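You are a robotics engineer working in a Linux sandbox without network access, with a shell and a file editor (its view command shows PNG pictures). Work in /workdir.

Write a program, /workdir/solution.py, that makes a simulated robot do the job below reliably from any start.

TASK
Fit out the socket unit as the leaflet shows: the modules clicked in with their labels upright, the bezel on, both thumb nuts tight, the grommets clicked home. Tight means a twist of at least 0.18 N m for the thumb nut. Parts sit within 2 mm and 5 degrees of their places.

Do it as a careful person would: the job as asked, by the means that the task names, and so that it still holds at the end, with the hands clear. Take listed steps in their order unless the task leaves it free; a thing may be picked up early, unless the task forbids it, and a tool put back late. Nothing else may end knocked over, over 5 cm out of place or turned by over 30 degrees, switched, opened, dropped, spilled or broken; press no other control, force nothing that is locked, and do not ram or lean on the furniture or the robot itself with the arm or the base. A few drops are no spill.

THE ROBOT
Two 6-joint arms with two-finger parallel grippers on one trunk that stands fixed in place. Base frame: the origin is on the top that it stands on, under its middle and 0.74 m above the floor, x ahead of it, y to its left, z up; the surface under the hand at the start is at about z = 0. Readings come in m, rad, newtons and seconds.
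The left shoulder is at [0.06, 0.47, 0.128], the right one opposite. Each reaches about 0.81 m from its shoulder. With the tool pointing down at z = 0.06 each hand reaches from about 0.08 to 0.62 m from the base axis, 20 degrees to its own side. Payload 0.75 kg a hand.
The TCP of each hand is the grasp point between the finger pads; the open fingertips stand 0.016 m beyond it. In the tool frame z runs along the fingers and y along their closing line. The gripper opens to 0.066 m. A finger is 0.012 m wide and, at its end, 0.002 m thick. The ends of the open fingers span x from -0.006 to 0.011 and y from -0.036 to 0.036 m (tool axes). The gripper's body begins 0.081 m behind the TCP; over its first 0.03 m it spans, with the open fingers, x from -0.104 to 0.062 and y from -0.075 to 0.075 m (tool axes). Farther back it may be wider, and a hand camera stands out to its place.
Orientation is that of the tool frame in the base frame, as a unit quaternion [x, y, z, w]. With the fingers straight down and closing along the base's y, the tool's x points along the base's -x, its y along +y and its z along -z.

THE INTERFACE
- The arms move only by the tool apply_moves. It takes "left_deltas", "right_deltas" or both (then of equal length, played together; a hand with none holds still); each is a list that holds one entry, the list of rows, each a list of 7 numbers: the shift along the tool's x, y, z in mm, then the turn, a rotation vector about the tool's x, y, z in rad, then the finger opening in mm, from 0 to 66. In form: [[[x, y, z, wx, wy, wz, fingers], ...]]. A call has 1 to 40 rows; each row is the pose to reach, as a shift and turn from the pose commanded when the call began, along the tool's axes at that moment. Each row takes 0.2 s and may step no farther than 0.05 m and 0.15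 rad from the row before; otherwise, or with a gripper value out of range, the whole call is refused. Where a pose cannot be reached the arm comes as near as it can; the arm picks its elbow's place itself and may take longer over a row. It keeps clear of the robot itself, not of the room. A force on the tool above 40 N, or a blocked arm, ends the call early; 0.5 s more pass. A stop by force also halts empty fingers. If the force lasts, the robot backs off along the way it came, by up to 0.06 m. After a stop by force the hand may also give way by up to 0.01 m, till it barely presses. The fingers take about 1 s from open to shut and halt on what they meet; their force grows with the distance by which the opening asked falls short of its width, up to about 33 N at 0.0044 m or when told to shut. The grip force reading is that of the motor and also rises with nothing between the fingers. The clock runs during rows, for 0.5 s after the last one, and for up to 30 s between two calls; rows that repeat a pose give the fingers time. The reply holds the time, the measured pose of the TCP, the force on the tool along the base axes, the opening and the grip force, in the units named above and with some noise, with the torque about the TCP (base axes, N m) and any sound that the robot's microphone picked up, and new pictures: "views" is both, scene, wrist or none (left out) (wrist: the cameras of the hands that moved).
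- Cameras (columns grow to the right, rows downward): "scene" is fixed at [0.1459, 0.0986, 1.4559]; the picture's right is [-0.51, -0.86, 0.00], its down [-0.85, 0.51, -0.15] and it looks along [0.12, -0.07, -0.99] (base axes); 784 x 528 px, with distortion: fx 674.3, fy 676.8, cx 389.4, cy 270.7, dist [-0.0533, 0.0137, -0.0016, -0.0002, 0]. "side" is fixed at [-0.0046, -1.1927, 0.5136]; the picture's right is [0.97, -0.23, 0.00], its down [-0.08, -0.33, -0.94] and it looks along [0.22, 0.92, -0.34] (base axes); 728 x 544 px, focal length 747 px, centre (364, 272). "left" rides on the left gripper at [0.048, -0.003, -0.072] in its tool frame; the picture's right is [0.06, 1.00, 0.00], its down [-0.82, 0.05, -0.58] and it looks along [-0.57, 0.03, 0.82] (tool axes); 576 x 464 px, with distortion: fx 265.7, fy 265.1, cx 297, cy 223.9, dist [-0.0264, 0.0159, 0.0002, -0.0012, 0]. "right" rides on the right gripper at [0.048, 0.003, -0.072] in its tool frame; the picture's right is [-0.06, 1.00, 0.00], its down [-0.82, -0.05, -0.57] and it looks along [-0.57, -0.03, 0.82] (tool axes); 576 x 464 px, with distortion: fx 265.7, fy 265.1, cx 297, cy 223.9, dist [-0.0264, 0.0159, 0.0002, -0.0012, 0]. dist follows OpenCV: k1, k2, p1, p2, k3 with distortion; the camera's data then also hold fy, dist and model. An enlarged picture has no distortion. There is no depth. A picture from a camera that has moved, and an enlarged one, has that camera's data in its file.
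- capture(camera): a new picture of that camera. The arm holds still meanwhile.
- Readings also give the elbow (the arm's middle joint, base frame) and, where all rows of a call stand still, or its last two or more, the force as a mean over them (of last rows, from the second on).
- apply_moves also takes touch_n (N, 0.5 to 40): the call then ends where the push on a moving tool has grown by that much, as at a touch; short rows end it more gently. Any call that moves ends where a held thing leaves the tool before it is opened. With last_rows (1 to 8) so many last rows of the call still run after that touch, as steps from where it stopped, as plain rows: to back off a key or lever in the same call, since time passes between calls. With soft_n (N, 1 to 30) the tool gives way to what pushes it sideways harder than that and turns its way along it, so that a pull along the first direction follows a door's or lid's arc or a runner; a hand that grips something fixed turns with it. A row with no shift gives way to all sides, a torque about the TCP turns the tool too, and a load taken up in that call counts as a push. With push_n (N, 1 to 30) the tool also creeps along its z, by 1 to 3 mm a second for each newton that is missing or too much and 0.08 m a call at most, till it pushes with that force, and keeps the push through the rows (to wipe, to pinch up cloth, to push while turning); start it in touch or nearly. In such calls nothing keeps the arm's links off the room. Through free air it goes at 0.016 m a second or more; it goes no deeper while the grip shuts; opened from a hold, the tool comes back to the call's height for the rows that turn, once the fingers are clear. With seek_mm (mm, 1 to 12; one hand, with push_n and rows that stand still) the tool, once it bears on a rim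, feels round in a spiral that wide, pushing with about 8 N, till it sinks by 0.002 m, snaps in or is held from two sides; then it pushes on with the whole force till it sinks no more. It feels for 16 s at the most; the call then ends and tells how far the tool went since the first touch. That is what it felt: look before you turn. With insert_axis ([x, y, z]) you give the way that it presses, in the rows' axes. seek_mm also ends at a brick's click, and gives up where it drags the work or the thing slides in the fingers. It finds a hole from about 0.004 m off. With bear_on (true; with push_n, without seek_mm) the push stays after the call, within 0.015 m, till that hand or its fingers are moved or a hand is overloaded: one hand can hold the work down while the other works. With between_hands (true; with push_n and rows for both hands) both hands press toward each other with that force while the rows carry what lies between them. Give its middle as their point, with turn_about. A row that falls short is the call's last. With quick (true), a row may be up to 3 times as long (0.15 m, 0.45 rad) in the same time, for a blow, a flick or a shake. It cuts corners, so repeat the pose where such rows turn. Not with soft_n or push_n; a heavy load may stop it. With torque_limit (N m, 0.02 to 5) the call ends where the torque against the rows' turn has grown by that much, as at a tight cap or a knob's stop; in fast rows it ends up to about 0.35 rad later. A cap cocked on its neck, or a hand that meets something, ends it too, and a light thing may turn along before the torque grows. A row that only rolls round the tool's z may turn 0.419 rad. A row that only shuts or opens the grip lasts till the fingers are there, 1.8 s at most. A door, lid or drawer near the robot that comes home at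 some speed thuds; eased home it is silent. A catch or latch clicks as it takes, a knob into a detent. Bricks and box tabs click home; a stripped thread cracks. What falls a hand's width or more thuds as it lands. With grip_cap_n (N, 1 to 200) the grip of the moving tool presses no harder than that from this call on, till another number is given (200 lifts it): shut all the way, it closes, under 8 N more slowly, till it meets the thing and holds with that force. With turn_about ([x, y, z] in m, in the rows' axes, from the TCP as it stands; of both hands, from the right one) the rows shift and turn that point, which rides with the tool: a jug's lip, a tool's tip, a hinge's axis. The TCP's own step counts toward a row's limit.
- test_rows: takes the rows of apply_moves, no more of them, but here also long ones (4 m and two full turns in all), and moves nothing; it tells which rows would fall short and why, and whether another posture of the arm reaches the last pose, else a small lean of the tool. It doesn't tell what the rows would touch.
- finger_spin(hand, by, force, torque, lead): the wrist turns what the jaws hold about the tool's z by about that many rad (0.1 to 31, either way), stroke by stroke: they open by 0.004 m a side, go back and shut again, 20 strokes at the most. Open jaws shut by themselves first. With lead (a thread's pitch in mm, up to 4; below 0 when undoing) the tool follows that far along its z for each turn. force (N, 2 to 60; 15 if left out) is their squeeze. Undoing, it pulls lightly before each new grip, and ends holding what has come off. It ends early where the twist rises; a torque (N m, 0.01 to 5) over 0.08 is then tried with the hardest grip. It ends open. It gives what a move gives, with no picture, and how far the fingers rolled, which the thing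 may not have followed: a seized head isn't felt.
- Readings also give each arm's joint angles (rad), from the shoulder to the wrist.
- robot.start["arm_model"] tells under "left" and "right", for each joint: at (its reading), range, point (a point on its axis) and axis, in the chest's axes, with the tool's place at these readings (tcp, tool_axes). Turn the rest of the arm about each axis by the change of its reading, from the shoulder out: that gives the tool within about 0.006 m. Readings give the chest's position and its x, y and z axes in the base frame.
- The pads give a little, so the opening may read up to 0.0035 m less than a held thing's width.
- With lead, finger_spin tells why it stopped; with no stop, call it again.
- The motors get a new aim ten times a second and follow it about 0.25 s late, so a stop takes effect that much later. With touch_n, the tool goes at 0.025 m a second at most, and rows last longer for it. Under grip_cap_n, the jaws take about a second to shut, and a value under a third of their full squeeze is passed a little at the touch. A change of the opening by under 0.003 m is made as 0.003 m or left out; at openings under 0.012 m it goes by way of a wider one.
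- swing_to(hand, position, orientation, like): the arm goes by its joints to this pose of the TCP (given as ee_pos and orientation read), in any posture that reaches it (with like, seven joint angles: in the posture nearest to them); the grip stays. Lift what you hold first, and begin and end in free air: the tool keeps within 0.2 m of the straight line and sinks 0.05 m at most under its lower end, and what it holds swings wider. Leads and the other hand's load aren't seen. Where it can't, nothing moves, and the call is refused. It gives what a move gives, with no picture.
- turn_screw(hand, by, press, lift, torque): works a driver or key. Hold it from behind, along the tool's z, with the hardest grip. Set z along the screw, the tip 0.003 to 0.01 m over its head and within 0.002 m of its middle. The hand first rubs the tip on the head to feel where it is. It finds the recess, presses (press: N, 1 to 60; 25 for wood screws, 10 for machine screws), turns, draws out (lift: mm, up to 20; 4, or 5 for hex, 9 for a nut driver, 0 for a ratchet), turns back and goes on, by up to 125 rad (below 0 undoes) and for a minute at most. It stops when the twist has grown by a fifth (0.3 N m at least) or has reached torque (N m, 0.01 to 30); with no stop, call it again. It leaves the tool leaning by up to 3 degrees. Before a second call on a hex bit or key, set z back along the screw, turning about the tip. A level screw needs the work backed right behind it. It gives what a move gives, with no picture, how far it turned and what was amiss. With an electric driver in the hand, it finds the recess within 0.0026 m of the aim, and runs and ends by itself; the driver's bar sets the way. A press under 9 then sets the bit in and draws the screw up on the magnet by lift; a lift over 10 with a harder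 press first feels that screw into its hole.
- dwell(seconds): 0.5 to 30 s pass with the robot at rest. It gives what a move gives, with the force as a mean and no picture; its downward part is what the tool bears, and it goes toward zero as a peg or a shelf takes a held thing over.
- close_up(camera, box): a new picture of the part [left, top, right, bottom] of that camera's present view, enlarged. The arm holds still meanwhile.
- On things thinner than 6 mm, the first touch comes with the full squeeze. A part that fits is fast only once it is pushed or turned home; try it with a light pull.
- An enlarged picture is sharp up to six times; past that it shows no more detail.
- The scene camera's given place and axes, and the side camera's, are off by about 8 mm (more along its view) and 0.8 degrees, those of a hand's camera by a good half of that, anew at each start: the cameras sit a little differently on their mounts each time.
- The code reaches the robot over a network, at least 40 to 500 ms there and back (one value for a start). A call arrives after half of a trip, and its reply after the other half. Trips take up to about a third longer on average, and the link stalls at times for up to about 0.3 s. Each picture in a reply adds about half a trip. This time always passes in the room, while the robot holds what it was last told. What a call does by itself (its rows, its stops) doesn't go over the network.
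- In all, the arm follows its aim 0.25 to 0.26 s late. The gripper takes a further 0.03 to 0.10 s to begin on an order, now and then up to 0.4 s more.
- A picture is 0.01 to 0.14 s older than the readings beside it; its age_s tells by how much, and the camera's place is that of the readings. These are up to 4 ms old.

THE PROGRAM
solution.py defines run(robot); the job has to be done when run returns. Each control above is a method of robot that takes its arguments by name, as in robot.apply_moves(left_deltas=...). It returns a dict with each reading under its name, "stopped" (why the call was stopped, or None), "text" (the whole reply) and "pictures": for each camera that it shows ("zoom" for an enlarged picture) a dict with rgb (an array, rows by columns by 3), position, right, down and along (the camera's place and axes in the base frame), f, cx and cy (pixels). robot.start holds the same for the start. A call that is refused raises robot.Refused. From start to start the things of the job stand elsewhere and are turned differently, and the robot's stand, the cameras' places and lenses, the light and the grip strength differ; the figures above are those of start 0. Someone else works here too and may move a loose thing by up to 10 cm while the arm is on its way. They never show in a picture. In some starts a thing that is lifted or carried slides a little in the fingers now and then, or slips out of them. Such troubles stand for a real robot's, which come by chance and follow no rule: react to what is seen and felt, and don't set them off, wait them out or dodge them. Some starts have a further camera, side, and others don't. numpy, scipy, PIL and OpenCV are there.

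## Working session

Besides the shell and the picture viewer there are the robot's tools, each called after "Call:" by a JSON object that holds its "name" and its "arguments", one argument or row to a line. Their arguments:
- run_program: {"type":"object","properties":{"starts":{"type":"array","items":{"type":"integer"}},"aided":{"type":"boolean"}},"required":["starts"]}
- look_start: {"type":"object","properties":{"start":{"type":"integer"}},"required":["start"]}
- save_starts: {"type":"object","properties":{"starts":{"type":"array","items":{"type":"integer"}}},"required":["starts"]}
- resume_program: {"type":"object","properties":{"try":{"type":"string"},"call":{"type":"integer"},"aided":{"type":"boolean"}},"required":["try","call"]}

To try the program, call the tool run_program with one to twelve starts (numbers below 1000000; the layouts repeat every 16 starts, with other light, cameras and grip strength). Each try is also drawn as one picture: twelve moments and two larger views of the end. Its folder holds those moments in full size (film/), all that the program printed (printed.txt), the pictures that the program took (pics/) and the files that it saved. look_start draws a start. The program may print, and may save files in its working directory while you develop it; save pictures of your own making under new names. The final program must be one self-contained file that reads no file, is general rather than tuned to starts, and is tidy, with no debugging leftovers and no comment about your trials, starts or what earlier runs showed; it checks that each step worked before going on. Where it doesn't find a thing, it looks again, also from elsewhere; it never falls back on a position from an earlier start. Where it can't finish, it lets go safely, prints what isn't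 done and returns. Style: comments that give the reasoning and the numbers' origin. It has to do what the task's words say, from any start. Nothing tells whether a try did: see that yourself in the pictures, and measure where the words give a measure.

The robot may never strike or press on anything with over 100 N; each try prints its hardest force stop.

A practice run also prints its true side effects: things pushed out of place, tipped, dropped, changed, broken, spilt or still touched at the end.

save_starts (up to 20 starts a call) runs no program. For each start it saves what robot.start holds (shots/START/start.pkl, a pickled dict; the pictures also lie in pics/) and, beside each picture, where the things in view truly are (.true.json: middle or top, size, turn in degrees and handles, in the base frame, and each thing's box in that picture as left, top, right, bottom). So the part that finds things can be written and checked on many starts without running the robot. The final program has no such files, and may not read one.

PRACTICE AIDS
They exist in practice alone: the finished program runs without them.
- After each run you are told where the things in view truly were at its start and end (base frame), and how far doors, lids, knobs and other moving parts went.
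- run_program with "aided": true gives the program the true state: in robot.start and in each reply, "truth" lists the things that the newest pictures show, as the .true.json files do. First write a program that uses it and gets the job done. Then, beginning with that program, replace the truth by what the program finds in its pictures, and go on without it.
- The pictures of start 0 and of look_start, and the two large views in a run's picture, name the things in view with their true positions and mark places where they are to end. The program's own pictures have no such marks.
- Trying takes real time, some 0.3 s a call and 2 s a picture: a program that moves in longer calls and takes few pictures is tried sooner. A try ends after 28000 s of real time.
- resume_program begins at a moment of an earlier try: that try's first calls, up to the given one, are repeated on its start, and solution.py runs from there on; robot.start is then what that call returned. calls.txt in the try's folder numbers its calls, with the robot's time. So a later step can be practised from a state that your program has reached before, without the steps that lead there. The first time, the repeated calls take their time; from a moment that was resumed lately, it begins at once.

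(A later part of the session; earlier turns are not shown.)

```bash
cd /workdir; ls; ls src exp tmp runs; wc -l src/* exp/*
```

```text
build.py
dev.py
exp
pics
runs
shots
solution.py
src
start0
tmp
tools_mont.py
exp:
base.py
devkit.py
e1.py
e2.py
guard.py
kin.py
vis.py

runs:
002_start0
003_start3
004_start3
004_start4
004_start9
005_start9
006_start16
006_start17
006_start18
006_start19
006_start20
006_start21
006_start22
006_start23

src:
a_geom.py
b_see.py
c_kin.py
d_arm.py
e_parts.py
f_cal.py
g_bench.py

tmp:
_lib.py
a1.py
a2.py
a3.py
a4.py
a5.py
a6.py
a7.py
a8.py
all6.pkl
b1.py
b2.py
b3.py
b4.py
b5.py
b6.py
b7.py
b8.py
b9.py
c1.py
c2.py
c3.py
cal9.pkl
hfit.pkl
hmed.npy
kd.pkl
leaf.py
m1.png
m2.png
m3.png
  174 src/a_geom.py
  290 src/b_see.py
   84 src/c_kin.py
  147 src/d_arm.py
  174 src/e_parts.py
  146 src/f_cal.py
  261 src/g_bench.py
   32 exp/base.py
   53 exp/devkit.py
   36 exp/e1.py
   10 exp/e2.py
    6 exp/guard.py
   26 exp/kin.py
   79 exp/vis.py
 1518 total
```

```bash
cd /workdir; cat src/a_geom.py src/b_see.py
```

```text
import copy
import functools
import itertools
import math
import re

import cv2
import numpy as np
from scipy.spatial import ConvexHull
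from scipy.spatial.transform import Rotation

MM = 1e-3
DEG = np.pi / 180
X, Y, Z = np.eye(3)


# ---------------------------------------------------------------- poses (4 x 4, metres)

def turn(vector):
    """The pose that only turns, by a rotation vector."""
    T = np.eye(4)
    T[:3, :3] = Rotation.from_rotvec(vector).as_matrix()
    return T


def shift(x, y=None, z=None):
    """The pose that only shifts, by a vector or by three numbers."""
    T = np.eye(4)
    T[:3, 3] = x if y is None else (x, y, z)
    return T


def inv(T):
    out = np.eye(4)
    out[:3, :3] = T[:3, :3].T
    out[:3, 3] = -T[:3, :3].T @ T[:3, 3]
    return out


def carry(T, points):
    return points @ T[:3, :3].T + T[:3, 3]


def rotvec(T):
    return Rotation.from_matrix(T[:3, :3]).as_rotvec()


def gap(A, B):
    """The shift and the turn (base axes) that lead from pose A to pose B."""
    return np.r_[B[:3, 3] - A[:3, 3], rotvec(B @ inv(A))]


def nudge(T, step):
    """T shifted by step[:3] and turned about its own origin by step[3:] (base axes)."""
    out = turn(step[3:]) @ T
    out[:3, 3] = T[:3, 3] + step[:3]
    return out


def norm(v):
    return np.linalg.norm(v, axis=-1)


def raised(T, height):
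    return shift(0, 0, height) @ T


def heading(T):
    return np.arctan2(T[1, 0], T[0, 0])


def level(T, z):
    """T stood level at height z, with its heading kept."""
    return shift(T[0, 3], T[1, 3], z) @ turn(Z * heading(T))


DOWN = turn(Y * np.pi)      # fingers straight down, closing along y


# ---------------------------------------------------------------- shapes

def slab(size_x, size_y, z0, z1, x=0.0, y=0.0):
    """Corners of a box, from millimetres: the lower ring, then the upper one."""
    ring = np.array([(-1, -1), (1, -1), (1, 1), (-1, 1)]) * (size_x / 2, size_y / 2) + (x, y)
    return np.array([(*p, z) for z in (z0, z1) for p in ring]) * MM


def drum(diameter, z0, z1, x=0.0, y=0.0, sides=24):
    """Corners of an upright cylinder, likewise."""
    a = np.arange(sides) * 2 * np.pi / sides
    ring = np.c_[np.cos(a), np.sin(a)] * diameter / 2 / np.cos(np.pi / sides) + (x, y)
    return np.array([(*p, z) for z in (z0, z1) for p in ring]) * MM


def rim(prism):
    """The edges round the top of a slab or drum."""
    top = prism[len(prism) // 2:]
    return list(zip(top, np.roll(top, -1, axis=0)))


def edges_of(prism):
    """All its edges; a drum has no upright ones."""
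    n = len(prism) // 2
    return rim(prism) + rim(prism[::-1]) + (list(zip(prism[:n], prism[n:])) if n == 4 else [])


def planes_of(corners):
    """A convex solid as its faces' planes: normal and offset, positive outside."""
    return np.unique(np.round(ConvexHull(corners).equations, 6), axis=0)


def placed(T, solids):
    back = inv(T)
    return [planes @ back for planes in solids]


def distance(points, planes):
    """How far points lie outside a convex solid (too little, off its corners)."""
    return (points @ planes[:, :3].T + planes[:, 3]).max(axis=-1)


def spread(segments, step):
    """Points along segments, about one step apart, each with its stretch of the segment."""
    points, stretches = [], []
    for a, b in segments:
        n = max(1, round(norm(b - a) / step))
        points += [a + (b - a) * (i + 0.5) / n for i in range(n)]
        stretches += [(b - a) / n] * n
    return np.array(points), np.array(stretches)


def skin(corners, step):
    """Points on the faces of a convex solid, about one step apart and clear of its edges."""
    hull, points = ConvexHull(corners), []
    for plane in planes_of(corners):
        face = hull.points[np.abs(hull.points @ plane[:3] + plane[3]) < 1e-5]
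        middle = face.mean(axis=0)
        sides = face[1:] - face[0]
        u = sides[norm(sides).argmin()] / norm(sides).min()
        axes = np.array([u, np.cross(plane[:3], u)])
        sizes = np.ptp((face - middle) @ axes.T, axis=0)
        counts = np.maximum(np.round(sizes / step), 1).astype(int)
        grid = itertools.product(*((np.arange(n) + 0.5) / n - 0.5 for n in counts))
        points += [middle + (np.array(cell) * sizes) @ axes for cell in grid]
    points = np.array(points)
    return points[distance(points, planes_of(corners)) < 1e-5]


def outline(corners, step):
    """Points all over a slab or drum: its corners, its edges and its faces."""
    return np.vstack([corners, spread(edges_of(corners), step)[0], skin(corners, 1.5 * step)])


class Shape:
    """A thing as the cameras and the hands meet it: convex solids, edges, coloured faces."""

    def __init__(self, prisms, edges, paint=(), step=3 * MM):
        self.prisms, self.corners = list(prisms), np.vstack(prisms)
        self.solids = [planes_of(p) for p in prisms]
        self.points, self.stretches = spread(edges, step)
        self.paint = list(paint)            # pairs of a colour's name and points that have it
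        self.middle = (self.corners.min(axis=0) + self.corners.max(axis=0)) / 2

    def joined(self, part, T):
        """This shape with another one fixed to it at T; edges that are buried drop out."""
        both = copy.copy(self)
        both.prisms = self.prisms + [carry(T, p) for p in part.prisms]
        both.solids = self.solids + placed(T, part.solids)
        points = np.vstack([self.points, carry(T, part.points)])
        stretches = np.vstack([self.stretches, part.stretches @ T[:3, :3].T])
        bare = np.min([distance(points, planes) for planes in both.solids], axis=0) > -0.5 * MM
        both.points, both.stretches = points[bare], stretches[bare]
        both.paint = self.paint + [(name, carry(T, spots)) for name, spots in part.paint]
        return both


# ---------------------------------------------------------------- pictures

class View:
    """One picture, with the best known pose of its camera and the solids that block its sight."""

    def __init__(self, picture, camera_pose=None, blockers=(), gains=1.0):
        self.rgb = np.clip(picture["rgb"] * np.float32(gains), 0, 255).astype(np.uint8)
        self.focal = np.array([picture["f"], picture.get("fy", picture["f"])], float)
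        self.centre = np.array([picture["cx"], picture["cy"]], float) - 0.5     # to pixel middles
        self.lens = np.array(picture.get("dist", np.zeros(5)), float)
        self.pose = given_pose(picture) if camera_pose is None else camera_pose
        self.blockers = list(blockers)

    def project(self, points):
        c = carry(inv(self.pose), points)
        depth = np.maximum(c[..., 2], 1e-3)
        x, y = c[..., 0] / depth, c[..., 1] / depth
        r2 = np.minimum(x * x + y * y, 3.0)
        k1, k2, p1, p2 = self.lens[:4]
        radial = 1 + r2 * (k1 + k2 * r2)
        bent = np.stack([x * radial + 2 * p1 * x * y + p2 * (r2 + 2 * x * x),
                         y * radial + p1 * (r2 + 2 * y * y) + 2 * p2 * x * y], axis=-1)
        return bent * self.focal + self.centre

    def depth(self, points):
        return (points - self.pose[:3, 3]) @ self.pose[:3, 2]

    def scale(self, point):
        """Pixels a metre at that point."""
        return self.focal[0] / max(self.depth(point), 0.02)

    def margin(self, points):
        """How many pixels inside the picture points lie."""
        uv = self.project(points)
        inside = np.minimum(uv, np.array(self.rgb.shape[1::-1]) - 1 - uv).min(axis=-1)
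        return np.where(self.depth(points) > 0.02, inside, -1e3)

    def clear(self, points, solids, slack):
        """Which points no solid hides; the solids count as smaller by slack."""
        seen = np.ones(len(points), bool)
        rays = self.pose[:3, 3] - points
        for planes in solids:
            start = points @ planes[:, :3].T + planes[:, 3] + slack
            rate = rays @ planes[:, :3].T
            cross = -start / np.where(np.abs(rate) < 1e-12, 1e-12, rate)
            enter = np.where(rate < -1e-12, cross, 0).max(axis=1)
            leave = np.where(rate > -1e-12, cross, 1).min(axis=1)
            seen &= enter >= leave
        return seen

    def shows(self, shape, T, points, others=()):
        """Which points of a shape at pose T are in sight."""
        world = carry(T, points)
        return ((self.margin(world) > 3) & self.clear(world, placed(T, shape.solids), 0.15 * MM)
                & self.clear(world, [*self.blockers, *others], -0.7 * MM))

    def around(self, point, radius, scale):
        """The part within a radius of a point, shrunk to at most that many pixels a metre."""
        size = np.array(self.rgb.shape[1::-1])
        middle, reach = self.project(point), 1.25 * radius * self.scale(point) + 6
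        low = np.clip(np.floor(middle - reach), 0, size - 16).astype(int)
        high = np.clip(np.ceil(middle + reach), low + 16, size).astype(int)
        new = np.maximum(np.round((high - low) * min(1.0, scale / self.scale(point))), 8).astype(int)
        part = copy.copy(self)
        part.rgb = cv2.resize(self.rgb[low[1]:high[1], low[0]:high[0]], tuple(map(int, new)),
                              interpolation=cv2.INTER_AREA)
        factor = new / (high - low)
        part.focal, part.centre = self.focal * factor, (self.centre - low + 0.5) * factor - 0.5
        return part

    def tones(self):
        """Logarithmic brightness, so that an edge is as strong in shade as in light."""
        return np.log(self.rgb.astype(np.float32) + 20)

    def trace(self, T, points, stretches):
        """Edge points in the picture: place, unit normal and half of the stretch that each stands for."""
        uv = self.project(carry(T, points))
        half = self.project(carry(T, points + stretches / 2)) - uv
        along = half / (norm(half)[:, None] + 1e-9)
        return uv, along[:, ::-1] * (-1, 1), half


def given_pose(picture):
    axes = np.array([picture["right"], picture["down"], picture["along"]], float).T
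    T = shift(np.array(picture["position"], float))
    T[:3, :3] = Rotation.from_matrix(axes).as_matrix()
    return T


def sample(image, uv):
    flat = uv.reshape(len(uv), -1, 2).astype(np.float32)
    values = cv2.remap(image, flat, None, cv2.INTER_LINEAR, borderMode=cv2.BORDER_REPLICATE)
    return values.reshape(*uv.shape[:-1], -1)


def edge_candidates(tones, uv, normal, half, reach):
    """The four strongest edges across each edge point: offsets (px) and strengths (0 to 1)."""
    across = np.arange(-np.ceil(reach) - 2, np.ceil(reach) + 2.1, 0.5)
    along = half * np.maximum(1, 2.5 / (norm(half) + 1e-9))[:, None]
    grid = (uv[:, None, None] + np.linspace(-1, 1, 9)[:, None, None] * along[:, None, None]
            + across[:, None] * normal[:, None, None])
    profile = sample(tones, grid).mean(axis=1)
    slope = norm(profile[:, 4:] - profile[:, :-4])
    slope = (slope[:, :-2] + 2 * slope[:, 1:-1] + slope[:, 2:]) / 4
    before, here, after = slope[:, :-2], slope[:, 1:-1], slope[:, 2:]
    offset = across[4:-4] + 0.25 * (before - after) / np.minimum(before - 2 * here + after, -1e-9)
    # Most of a profile crosses no edge, so its lower slopes tell the picture's grain.
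    grain = 0.015 + 1.5 * np.percentile(slope, 25)
    strength = np.where((here > before) & (here >= after), np.maximum(here - grain, 0), 0)
    best = np.argsort(-strength, axis=1)[:, :4]
    strength = np.take_along_axis(strength, best, axis=1)
    return np.take_along_axis(offset, best, axis=1), strength / (strength + 0.12)


class Fit:
    """A fitted pose, the share of its edges that was found, and the fit's information matrix."""

    def __init__(self, pose, support=0.0, information=None):
        self.pose, self.support, self.information = pose, support, information


def refine(views, shape, T, doubt, expected=None, others=(), widths=(1.2 * MM, 0.6 * MM, 0.3 * MM, 0.2 * MM)):
    """Lay the shape's edges on those of the pictures, from a pose that is about right.

    Each edge point weighs the picture's edges near it, within widths that narrow from round to
    round. doubt (a 6 x 6 covariance, as in gap) tells how far the pose may leave the expected one.
    """
    expected = T if expected is None else expected
    stiffness = np.linalg.inv(doubt)
    tones = [view.tones() for view in views]
    support, information = 0.0, np.zeros((6, 6))
    for width in widths:
        found = []
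        for view, image in zip(views, tones):
            seen = view.shows(shape, T, shape.points, others)
            if seen.sum() < 8:
                continue
            points = shape.points[seen]
            uv, normal, half = view.trace(T, points, shape.stretches[seen])
            scale = view.scale(carry(T, shape.middle))
            sigma = max(width * scale, 0.65)
            # Bevels and blur bias whole edges alike, so many points tell little more than 30.
            error = np.hypot(0.25, 0.12 * MM * scale) * np.sqrt(max(1, len(points) / 30))
            found.append((view, points, uv, normal, sigma, error,
                          *edge_candidates(image, uv, normal, half, 3 * sigma)))
        if not found:
            return Fit(T, 0.0, information)
        for _ in range(3):
            information, pull, shares = np.zeros((6, 6)), np.zeros(6), []
            for view, points, uv, normal, sigma, error, offset, strength in found:
                world = carry(T, points)
                now = view.project(world)
                slope = np.stack([((view.project(world + 1e-5 * axis) - now) * normal).sum(axis=1) / 1e-5
                                  for axis in (X, Y, Z)], axis=1)
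                J = np.c_[slope, np.cross(world - T[:3, 3], slope)] / error
                miss = offset - ((now - uv) * normal).sum(axis=1)[:, None]
                weight = strength * np.exp(-0.5 * (miss / sigma) ** 2)
                weight /= weight.sum(axis=1, keepdims=True) + 0.15
                shares.append(weight.sum(axis=1))
                information += J.T @ (J * shares[-1][:, None])
                pull += J.T @ (weight * miss).sum(axis=1) / error
            T = nudge(T, np.linalg.solve(information + stiffness, pull + stiffness @ gap(T, expected)))
        support = np.concatenate(shares).mean()
    return Fit(T, support, information)


def doubt(shifts, turns, frame=np.eye(4)):
    """A covariance from standard deviations in mm and degrees, along the axes of a frame."""
    axes = np.kron(np.eye(2), frame[:3, :3])
    return axes @ np.diag(np.r_[np.multiply(shifts, MM), np.multiply(turns, DEG)] ** 2) @ axes.T


def edge_maps(view):
    """For eight directions, how clearly each pixel lies on or beside an edge that faces that way."""
    tones = cv2.GaussianBlur(view.tones(), (0, 0), 0.8)
    gx, gy = (cv2.Sobel(tones, cv2.CV_32F, *d) / 8 for d in ((1, 0), (0, 1)))
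    xx, xy, yy = (cv2.blur((a * b).sum(axis=2), (3, 3)) for a, b in ((gx, gx), (gx, gy), (gy, gy)))
    maps = []
    for angle in np.arange(8) * np.pi / 8:
        c, s = np.float32(np.cos(angle)), np.float32(np.sin(angle))
        across = np.maximum(c * c * xx + 2 * c * s * xy + s * s * yy, 0)
        strength = np.maximum(np.sqrt(across) - 1.5 * np.sqrt(np.maximum(xx + yy - across, 0)), 0)
        maps.append(strength / (strength + 0.04))
    return maps


# Colours as log(red / green) and log(blue / green), measured on the parts; light hardly changes them.
HUES = {"green": (-0.58, -0.45), "orange": (0.47, -0.70), "purple": (0.26, 0.47), "blue": (-0.38, 0.44),
        "yellow": (0.14, -1.15), "pink": (0.40, 0.10), "red": (1.12, -0.15), "brass": (0.21, -0.92),
        "card": (0.25, -0.45)}


def colour_map(rgb, name):
    """How well each pixel has one of the HUES, or is "grey", or a "dark" or "light" grey (0 to 1)."""
    tones = np.log(rgb.astype(np.float32) + 12)
    a, b = tones[..., 0] - tones[..., 1], tones[..., 2] - tones[..., 1]
    if name in HUES:
        x, y = HUES[name]
        along, across = (a * x + b * y) / (x * x + y * y), (a * y - b * x) / math.hypot(x, y)
        return np.exp(-0.5 * (((along - 1) / 0.22) ** 2 + (across / 0.12) ** 2))
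    grey = np.exp(-0.5 * (a * a + (b + 0.02) ** 2) / 0.14 ** 2)
    # The mean tone is about 4.0 on a module's body, 4.35 on the housing and 4.9 on the bezel.
    side = {"grey": 1, "dark": (4.6 - tones.mean(axis=-1)) / 0.35, "light": (tones.mean(axis=-1) - 4.35) / 0.35}
    return grey * np.clip(side[name], 0, 1)


def search(view, shape, poses, radius, others=(), scale=1200.0, coloured=True):
    """Try each pose at every shift within a radius; gives (score, pose) for each, the best first.

    The score (0 to 1) is half the edges met and half the faces that have their colour.
    """
    middle = carry(poses[0], shape.middle)
    part = view.around(middle, radius + norm(shape.corners - shape.middle).max() * 1.3, scale)
    reach = int(np.ceil(radius * part.scale(middle)))
    maps = dict(enumerate(edge_maps(part)))
    paint = shape.paint if coloured else []
    maps.update({name: colour_map(cv2.blur(part.rgb, (3, 3)), name) for name, _ in paint})
    side = 2 * reach + 1
    windows = {key: np.lib.stride_tricks.sliding_window_view(np.pad(image, reach, constant_values=0.1),
                                                             (side, side))
               for key, image in maps.items()}

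    def total(key, uv):
        column, row = np.round(uv).astype(int).T
        return windows[key][row, column].sum(axis=0)

    results = []
    for T in poses:
        seen = part.shows(shape, T, shape.points, others)
        if seen.sum() < 12:
            continue
        uv, normal, _ = part.trace(T, shape.points[seen], shape.stretches[seen])
        facing = np.round(np.arctan2(normal[:, 1], normal[:, 0]) / (np.pi / 8)).astype(int) % 8
        score = sum(total(k, uv[facing == k]) for k in range(8)) / len(uv)
        shares = []
        for name, points in paint:
            points = points[part.shows(shape, T, points, others)]
            if len(points):
                shares.append((np.sqrt(len(points)), total(name, part.project(carry(T, points))) / len(points)))
        if shares:
            score = (score + sum(w * s for w, s in shares) / sum(w for w, _ in shares)) / 2
        row, column = np.unravel_index(score.argmax(), score.shape)
        # The shift in the picture is taken as a shift across the table.
        spot = carry(T, shape.middle)
        here = part.project(spot)
        slope = np.stack([part.project(spot + MM * axis) - here for axis in (X, Y)], axis=1) / MM
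        step = np.linalg.solve(slope.T @ slope + 1e3 * np.eye(2), slope.T @ (column - reach, row - reach))
        results.append((float(score[row, column]), shift(*step, 0) @ T))
    return sorted(results, key=lambda result: -result[0])


class Camera:
    """The scene camera. Its given pose is off by some 8 mm and 0.8 degrees, which `fix` makes good."""

    def __init__(self, robot, name):
        self.robot, self.name = robot, name
        self.first = robot.start["pictures"][name]
        self.fix, self.gains = np.eye(4), np.ones(3)

    def frame(self):
        """What the whole picture would take in now."""
        return View(self.first, self.fix @ given_pose(self.first))

    def view(self, picture):
        return View(picture, self.fix @ given_pose(picture), gains=self.gains)

    def look(self, points=None):
        """A new picture: the whole one, or the enlarged part that holds these points."""
        if points is None:
            return self.view(self.robot.capture(camera=self.name)["pictures"][self.name])
        size = np.array(self.first["rgb"].shape[1::-1])
        uv = np.clip(self.frame().project(points), 0, size)
        low, high = uv.min(axis=0), uv.max(axis=0)
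        half = size / 2 * np.clip(((high - low) / size).max(), 1 / 6, 1)
        middle = np.clip((low + high) / 2, half, size - half)
        box = [int(round(v)) for v in (*(middle - half), *(middle + half))]
        return self.view(self.robot.close_up(camera=self.name, box=box)["pictures"]["zoom"])

    def balance(self, view, grey):
        """Take out the colour cast, by points on the housing, which is a slightly bluish grey."""
        grey = grey[(view.margin(grey) > 2) & view.clear(grey, view.blockers, -2 * MM)]
        if len(grey) > 3:
            factors = np.array([62, 66, 68]) / np.median(sample(view.rgb, view.project(grey)), axis=0)
            self.gains = self.gains * np.clip(factors / factors.mean(), 0.8, 1.25)


def cube(middle, reach):
    return middle + reach * np.array(list(itertools.product((-1, 1), repeat=3)))
```

```bash
cd /workdir; cat src/c_kin.py src/d_arm.py src/e_parts.py
```

```text
# ---------------------------------------------------------------- the arms' kinematics

def about(axis, angle):
    """Rotation matrices about the x, y or z axis (0, 1, 2), for one angle or many."""
    c, s = np.cos(angle), np.sin(angle)
    R = np.zeros(np.shape(angle) + (3, 3))
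    i, j = (axis + 1) % 3, (axis + 2) % 3
    R[..., axis, axis] = 1
    R[..., i, i], R[..., i, j], R[..., j, i], R[..., j, j] = c, -s, s, c
    return R


class Chain:
    """The six turning joints of an arm: waist, shoulder, elbow, forearm roll, wrist bend, wrist roll.

    Both arms are alike but for the sense in which three joints are read. The links' lengths are
    those between the joint axes of robot.start["arm_model"].
    """
    UPPER = np.array([0.06, 0.0, 0.3])      # shoulder to elbow, with the shoulder at 0
    FORE, HAND = 0.3, 0.2                   # elbow to wrist, wrist to TCP
    TOOL = about(1, np.pi / 2)              # the tool's z runs along the hand's link

    def __init__(self, model, chest):
        joints = [0, 1, 3, 4, 5, 6]
        self.sense = np.where([1, 0, 0, 1, 0, 1], np.sign(model["axis"][0][2]), 1.0)
        self.limits = np.sort(np.array(model["range"])[joints] * self.sense[:, None], axis=1)
        self.shoulder = np.array(model["point"][1]) + np.round(chest, 3)

    def forward(self, q):
        """The tool's pose, and a point and the direction of each joint's axis."""
        waist = about(2, q[..., 0])
        upper = waist @ about(1, q[..., 1])
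        fore = upper @ about(1, q[..., 2] - np.pi / 2)
        rolled = fore @ about(0, q[..., 3])
        bent = rolled @ about(1, q[..., 4])
        elbow = self.shoulder + upper @ self.UPPER
        wrist = elbow + self.FORE * fore[..., 0]
        T = np.zeros(q.shape[:-1] + (4, 4))
        T[..., :3, :3] = bent @ about(0, q[..., 5]) @ self.TOOL
        T[..., :3, 3], T[..., 3, 3] = wrist + self.HAND * bent[..., 0], 1
        shoulder = np.broadcast_to(self.shoulder, elbow.shape)
        points = np.stack([shoulder, shoulder, elbow, wrist, wrist, wrist], axis=-2)
        axes = np.stack([waist[..., 2], waist[..., 1], upper[..., 1],
                         fore[..., 0], rolled[..., 1], bent[..., 0]], axis=-2)
        return T, points, axes

    def pose(self, q):
        return self.forward(q)[0]

    def inverse(self, T):
        """Joint angles for one pose or many, elbow up and wrist bent down; out of reach, stretched."""
        R = T[..., :3, :3] @ self.TOOL.T
        wrist = T[..., :3, 3] - self.HAND * R[..., 0] - self.shoulder
        upper, span = norm(self.UPPER), norm(wrist)
        kink = np.arctan2(self.UPPER[0], self.UPPER[2])

        def corner(a, b, c):
            return np.arccos(np.clip((a * a + b * b - c * c) / (2 * a * b), -1, 1))

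        waist = np.arctan2(wrist[..., 1], wrist[..., 0])
        shoulder = np.arccos(wrist[..., 2] / span) - corner(upper, span, self.FORE) - kink
        elbow = np.pi - corner(upper, self.FORE, span) + kink
        M = np.swapaxes(about(2, waist) @ about(1, shoulder + elbow - np.pi / 2), -1, -2) @ R
        return np.stack([waist, shoulder, elbow, np.arctan2(M[..., 1, 0], -M[..., 2, 0]),
                         np.arccos(np.clip(M[..., 0, 0], -1, 1)),
                         np.arctan2(M[..., 0, 1], M[..., 0, 2])], axis=-1)

    def jacobian(self, q):
        T, points, axes = self.forward(q)
        return np.c_[np.cross(axes, T[:3, 3] - points), axes].T


def least_squares(residual, count, rounds=4):
    """Gauss-Newton from zero; residuals beyond three standard deviations count less and less."""
    x = np.zeros(count)
    for k in range(rounds):
        r = residual(x)
        if k < 2:
            J = np.stack([(residual(x + step) - r) / 1e-6 for step in 1e-6 * np.eye(count)], axis=1)
        weight = 1 / (1 + (r / 3) ** 2) if k > 1 else np.ones(len(r))
        x -= np.linalg.solve(J.T @ (J * weight[:, None]), J.T @ (weight * r))
    return x


# ---------------------------------------------------------------- moving an arm

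# The hand cameras' poses in the tool frame, as the robot reckons them.
MOUNTS = {"left": shift(0.0475, -0.0029, -0.0716) @ turn([-0.4900, -0.4616, 1.4595]),
          "right": shift(0.0475, 0.0029, -0.0716) @ turn([-0.4685, -0.4981, 1.5747])}
TIP = 16 * MM               # the fingertips stand this far beyond the TCP


# Behind the fingers (tool frame, mm): their rail, the camera, the bracket opposite it, the wrist.
HAND_BODY = [slab(56, 152, -115, -80), slab(32, 44, -110, -60, 46), slab(96, 48, -155, -80, -69),
             drum(80, -230, -110, sides=8)]


def finger_prisms(opening):
    """The two wedge-shaped fingers in the tool frame."""
    finger = np.vstack([slab(56, 24, -62, -44, 0, 15), slab(13, 3, 16, 16, 0, 1.5)[:4]]) + Y * opening / 2
    return [finger, finger * (1, -1, 1)]


class Mishap(Exception):
    """A step didn't go as planned; the part in hand has to be seen to afresh."""


class Arm(Camera):
    """One arm: where its tool truly is, and moves that allow for its sag and friction.

    The true joint angles are the read ones plus offsets, which calibrate() finds. A joint comes to
    rest at aim + sag - band when it was moving up, and at aim + sag + band when it was moving down.
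    """

    def __init__(self, robot, name):
        super().__init__(robot, name)
        self.chain = Chain(robot.start["arm_model"][name], robot.start["chest position"])
        self.offsets, self.mount = np.zeros(6), MOUNTS[name]
        self.sag = np.array([0.0, 14, 9, 0, -1.5, 0]) / 1000        # first guesses, rad; learn() goes on
        self.band = np.array([3.0, 10, 8, 1.5, 2, 3]) / 1000
        self.read(robot.start)
        self.aim = self.q - self.sag
        self.asked = 66.0
        self.load, self.hold = None, None       # the thing in the fingers, and its pose in the tool frame

    def read(self, reply):
        T = shift(np.array(reply[self.name + "_ee_pos"], float))
        T[:3, :3] = Rotation.from_quat(reply[self.name + "_orientation"]).as_matrix()
        self.q = self.chain.inverse(T)
        self.opening = reply[self.name + "_gripper_width"]
        self.force = np.array(reply[self.name + "_contact_force"], float)
        self.reply = reply

    @property
    def pose(self):
        return self.chain.pose(self.q + self.offsets)

    def joints(self, T):
        return self.chain.inverse(T) - self.offsets

    def learn(self, sense):
        """After a move through free air, the joints that moved tell their sag and their friction."""
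        miss = (self.q - (self.aim + self.sag - sense * self.band)) * np.abs(sense)
        self.sag += 0.4 * miss
        self.band = np.clip(self.band - 0.15 * miss * sense, 0.5e-3, 0.025)

    def send(self, aims, openings=None, **options):
        """One call whose rows command these joint angles."""
        back = inv(self.chain.pose(self.aim))
        openings = [self.asked] * len(aims) if openings is None else openings
        rows = []
        for aim, opening in zip(aims, openings):
            step = back @ self.chain.pose(aim)
            rows.append([float(v) for v in (*step[:3, 3] / MM, *rotvec(step), opening)])
        self.read(self.robot.apply_moves(**{self.name + "_deltas": [rows]}, **options))
        self.aim, self.asked = aims[-1], openings[-1]
        return self.check()

    def check(self):
        """After a stop the commanded pose isn't told, so the present one has to stand for it."""
        if self.reply["stopped"]:
            self.aim = self.q - self.sag
            raise Mishap(f"the {self.name} arm was stopped: {self.reply['stopped']}")
        return self.reply

    def follow(self, goals, free=True, **options):
        """Lead the joints through these angles; each is aimed past its goal by its friction."""
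        last, aims, sense = self.q, [], np.zeros(6)
        for goal in goals:
            moves = np.abs(goal - last) > 0.7e-3
            sense = np.where(moves, np.sign(goal - last), sense)
            last = np.where(moves, goal, last)
            aims.append(goal - self.sag + sense * self.band)
        for first in range(0, len(aims), 24):
            self.send(aims[first:first + 24], **options)
        if free:
            self.learn(sense)

    def line(self, T, step=30 * MM, **options):
        """A straight move of the tool."""
        start = self.pose
        way = gap(start, T)
        count = int(np.ceil(max(norm(way[:3]) / step, norm(way[3:]) / (3.3 * step), 1)))
        self.follow([self.joints(nudge(start, way * (k + 1) / count)) for k in range(count)], **options)

    def settle(self, T, within=0.6 * MM):
        """Correct until the fingertips are that close to their place; the joints step by 1.5 mrad."""
        for _ in range(6):
            if self.miss(T) < within:
                break
            self.follow([self.joints(T)])
        return self.miss(T)

    def miss(self, T):
        off = gap(self.pose @ shift(Z * TIP), T @ shift(Z * TIP))
        return np.hypot(norm(off[:3]), 0.03 * norm(off[3:]))

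    def swing(self, q):
        """A long move by the joints; it also makes the commanded pose known again after a stop."""
        sense = np.sign(q - self.q) * (np.abs(q - self.q) > 0.02)
        aim = q - self.sag + sense * self.band
        T = self.chain.pose(aim)
        self.read(self.robot.swing_to(hand=self.name, position=T[:3, 3].tolist(),
                                      orientation=Rotation.from_matrix(T[:3, :3]).as_quat().tolist(),
                                      like=np.insert(aim * self.chain.sense, 2, 0.0).tolist()))
        self.aim = aim
        self.check()

    def grip(self, opening, rows=1, **options):
        """Set the fingers' opening (m) with the arm at rest."""
        return self.send([self.aim] * rows, [float(np.clip(opening / MM, 0, 66))] * rows, **options)

    def frame(self):
        return View(self.first, self.pose @ self.mount)

    def view(self, picture):
        """A picture of this hand's camera, placed by the calibrated arm."""
        q = self.chain.inverse(given_pose(picture) @ inv(MOUNTS[self.name]))
        tool = self.chain.pose(q + self.offsets)
        view = View(picture, tool @ self.mount, placed(tool, map(planes_of, finger_prisms(self.opening))), self.gains)
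        view.q, view.tool = q, tool
        return view

    def shadow(self):
        """Solids that hold the whole arm with room to spare, for what it may hide."""
        T, joints, _ = self.chain.forward(self.q + self.offsets)
        links = [np.vstack([cube(joints[k], 0.06), cube(joints[k + 1], 0.06)]) for k in (1, 2)]
        hand = carry(T, np.vstack([*HAND_BODY, *finger_prisms(0.07)]) * (1.15, 1.15, 1))
        return [planes_of(corners) for corners in (*links, hand)]


# ---------------------------------------------------------------- the parts (as measured, in mm)

HOUSING_TOP, CAP, MODULE_HEIGHT = 45 * MM, 9 * MM, 39 * MM
BIG_BAYS = [(x, 23.5) for x in (-46, 0, 46)]
SMALL_BAYS = [(23 * (k - 2.5), -23.5) for k in range(6)]
STUDS = [(-100, -32), (100, -32)]
CABLE_HOLES = [(-100, 26), (100, 26)]


class Grasp:
    """The tool's pose in a part's frame, and the width between the fingers.

    The fingers close along the part's y turned by yaw, lean about that line, and have the middle
    of their tips at the anchor. Flipped, the hand is turned half round.
    """

    def __init__(self, anchor, width, yaw, lean, flip):
        self.width, self.yaw, self.lean, self.flip = width * MM, yaw, lean, flip
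        self.pose = (shift(np.multiply(anchor, MM)) @ turn(Z * yaw * DEG) @ turn(Y * lean * DEG) @ DOWN
                     @ turn(Z * flip * np.pi) @ shift(-Z * TIP))


def grasps_round(widths, depth, height):
    """Grasps from all round a part; widths gives, for each yaw, its width at the top and at the foot."""
    grasps = []
    for yaw, (top, foot) in widths.items():
        for lean, flip in itertools.product((0, 12, 22, 32, 48, 57, 62, 90, 122, 150, 180), (0, 1)):
            # The lower corner of a leaning fingertip, 6 mm from its middle, keeps to the depth.
            z = -depth + 6 * np.sin(lean * DEG) if lean < 40 else -min(depth - 1, height / 2)
            anchor, width = ((0, 0, z), top) if lean < 110 else ((0, 0, min(10 - height, -height / 3)), foot)
            grasps += [Grasp(anchor, width, yaw, side * lean, flip) for side in (1, -1)[:1 + (0 < lean < 180)]]
    return grasps


class Kind:
    """A shape with its telling colour, the ways it can rest on the table and the ways to hold it.

    rests are poses over the table's origin, upright first. After a turn about its z by the
    period (degrees) its outline is the same, and after one by each of `same` the whole part is.
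    """

    def __init__(self, shape, colour, tips=(), period=360, same=(0,), grasps=(), lift=0.0):
        self.shape, self.colour, self.period, self.grasps = shape, colour, period, list(grasps)
        self.same = [turn(Z * angle * DEG) for angle in same]
        self.rests = []
        for vector in ((0, 0, 0), *tips):
            R = turn(np.multiply(vector, DEG))
            x, y, _ = carry(R, shape.middle)
            self.rests.append(shift(-x, -y, lift - carry(R, shape.corners)[:, 2].min()) @ R)

    def headings(self, rest, step):
        """That rest at all headings that look different."""
        span = self.period if abs(rest[2, 2]) > 0.9 else 360
        return [turn(Z * angle * DEG) @ rest for angle in np.arange(0, span, step)]


def housing_shape():
    """Its origin is the middle of its top, and y points to the row of big bays."""
    box = slab(250, 124, -45, 0)
    edges = edges_of(box)
    for place in CABLE_HOLES:
        edges += rim(drum(24.5, 0, -0.7, *place, sides=16))
    for place in BIG_BAYS + SMALL_BAYS:
        edges += rim(slab(42.5 if place in BIG_BAYS else 19.5, 41.5, 0, -0.7, *place))
    ends = np.array([(x, y, 0) for x in (-119, -80, 80, 119) for y in (-54, -18, 2, 54)]) * MM
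    holes = np.array([(x, y + 4 * k, 0) for x, y in CABLE_HOLES for k in (-1, 0, 1)]) * MM
    studs = [drum(6, 0, 20, *place, sides=8) for place in STUDS]
    shape = Shape([box, *studs], edges, [("grey", ends), ("dark", holes)], step=5 * MM)
    shape.solids[0] = planes_of(slab(250, 124, -45, -2))        # so as not to hide the bevelled mouths
    return shape


def module_kind(width, colour, marks=(), face=(), same=(0,)):
    """A cap on a body that is 3.3 mm narrower; the origin is the middle of the face."""
    cap, body = slab(width, 44.8, -8.9, 0), slab(width - 3.3, 41.5, -39, -8.9)
    paint = [("dark" if face else colour, skin(cap, 5 * MM)), ("dark", skin(body, 9 * MM)), *face]
    shape = Shape([cap, body], edges_of(cap) + edges_of(body)[4:] + list(marks), paint)
    # Lying on a side, it rests on the cap's edge and the body's foot, 3 degrees from level.
    return Kind(shape, colour, [(0, 87, 0), (87, 0, 0), (180, 0, 0)], 180, same,
                grasps_round({0: (44.8, 41.5), 90: (width, width - 3.3)}, 8, 39))


def nut_kind():
    body, top = drum(28, -12.2, -1.5), drum(26.2, -14, 0)
    shape = Shape([np.vstack([body, top])], edges_of(body) + rim(top) + rim(drum(6.4, 0, 0, sides=10)),
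                  [("brass", skin(body, 5 * MM) * (1, 1, 1.1) + Z * 1.7 * MM)])
    return Kind(shape, "brass", [(0, 90, 0)], 1, range(0, 360, 30),
                grasps_round({0: (28, 28)}, 10, 14))


def grommet_kind():
    flange, top, stem = drum(33.9, -8.2, -1.3), drum(32.2, -1, 0), drum(23.3, -28, -8.2)
    edges = edges_of(flange) + rim(top) + rim(drum(15.5, 0, 0, sides=12)) + rim(drum(23.3, 0, -27))
    shape = Shape([np.vstack([flange, top[24:]]), stem], edges,
                  [("dark", np.vstack([skin(drum(33.9, -8.2, 0), 6 * MM), skin(stem, 8 * MM)]))])
    return Kind(shape, "dark", [(0, 75, 0), (180, 0, 0)], 1, range(0, 360, 30),
                grasps_round({0: (33.9, 23.3)}, 8, 28))


def bezel_kind():
    rails = ([slab(260, 21, -8, 0, 0, side * 57.5) for side in (-1, 1)]
             + [slab(60.5, 136, -8, 0, side * 99.75, 0) for side in (-1, 1)])
    edges = edges_of(slab(260, 136, -8, 0)) + edges_of(slab(139, 93.8, -8, 0))
    for hole, stud in zip(CABLE_HOLES, STUDS):
        edges += rim(drum(24.9, 0, 0, *hole, sides=16)) + rim(drum(7, 0, 0, *stud, sides=8))
    # The mirror images of the cable holes are solid, which tells its two ends apart.
    spots = [(x, y, 0) for x in (-121, -80, -40, 0, 40, 80, 121) for y in (-57, 57)]
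    spots += [(x + k, -22, 0) for x, _ in CABLE_HOLES for k in (-7, 0, 7)]
    shape = Shape(rails, edges, [("light", np.array(spots) * MM)], step=5 * MM)
    # Only the long rails (21 mm) can be held. Its rest is 14 mm high, and its lowest millimetre is bevelled.
    grasps = [Grasp((x, side * 57.5, -7 + 6 * np.sin(abs(lean) * DEG)), 21, 0, lean, flip)
              for x in (0, -20, 20) for side in (-1, 1) for lean in (0, -12, 12, -22, 22, -32, 32) for flip in (0, 1)]
    return Kind(shape, "light", grasps=grasps, lift=15 * MM)


def leaflet_shape():
    """A 420 x 297 mm sheet that leans back on a stand; the origin is under the middle of its lower edge."""
    lean = shift(0, 0, LEAFLET_FOOT) @ turn(X * LEAFLET_SLOPE)
    sheet = carry(lean, slab(420, 297, -2, 0, 0, 148.5))
    border = carry(lean, np.array([(x, y, 0) for x in np.linspace(-206, 206, 9) for y in (4, 293)]) * MM)
    shape = Shape([np.vstack([sheet, sheet * (1, 1, 0)])], rim(sheet), [("light", border)], step=8 * MM)
    shape.prisms = [carry(lean, slab(424, 30, -60, 0, 0, y)) for y in range(10, 300, 28)]     # a ramp in steps
    return shape


def carton_shape():
    box = slab(260, 200, -110, 0)
    return Shape([box], edges_of(box) + rim(slab(260, 50, 0, 0))[::2], [("card", skin(box, 40 * MM))], step=8 * MM)


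LEAFLET_FOOT, LEAFLET_SLOPE = 8 * MM, 60 * DEG
HOUSING, BEZEL = Kind(housing_shape(), "grey"), bezel_kind()
NUT, GROMMET = nut_kind(), grommet_kind()
LEAFLET, CARTON = Kind(leaflet_shape(), "light"), Kind(carton_shape(), "card", period=180)
REST = Kind(Shape([slab(14, 152, -14, 0, x) for x in (-80, 80)] + [slab(172, 14, -14, 0)],
                  rim(slab(172, 150, 0, 0))), "card")
MAINS = module_kind(45.3, "light", rim(drum(38, 0, 0)), same=(0, 180))
SWITCH = module_kind(45.3, "red", rim(slab(29.5, 21.4, 0, 0, 0, -5.2)),
                     [("red", np.array([(x, y, 0) for x in (-10, -3, 3, 10) for y in (-12, -8, -3, 2)]) * MM)])
SWITCH.period = 360


class Thing:
    """One thing of the job: where it is known to be, and where it belongs in the housing's frame."""

    def __init__(self, name, kind, place=None, top=0.0):
        self.name, self.kind, self.shape, self.place = name, kind, kind.shape, place
        self.seat = None if place is None else shift(*np.multiply(place, MM), top)
        self.pose = None            # None while it has to be looked for
        self.fitted = False
        self.watched = False        # whether the scene camera has seen it where it is

    def solids(self):
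        return placed(self.pose, self.shape.solids)

    def middle(self):
        return carry(self.pose, self.shape.middle)


def parts_list():
    """The parts in the order of the leaflet's steps; every label is to be on the side of the big bays."""
    small = [("charging", "green"), ("laptop", "orange"), ("video", "purple"),
             ("blue network", "blue"), ("yellow network", "yellow"), ("audio", "pink")]
    return ([Thing("first mains module", MAINS, BIG_BAYS[0], CAP),
             Thing("second mains module", MAINS, BIG_BAYS[1], CAP),
             Thing("switch module", SWITCH, BIG_BAYS[2], CAP)]
            + [Thing(name + " module", module_kind(22.3, colour), bay, CAP)
               for (name, colour), bay in zip(small, SMALL_BAYS)]
            + [Thing("bezel", BEZEL, (0, 0), 9 * MM)]
            + [Thing(name + " thumb nut", NUT, stud, 23 * MM) for name, stud in zip(("first", "second"), STUDS)]
            + [Thing(name + " grommet", GROMMET, hole, 17 * MM)
               for name, hole in zip(("first", "second"), CABLE_HOLES)])
```

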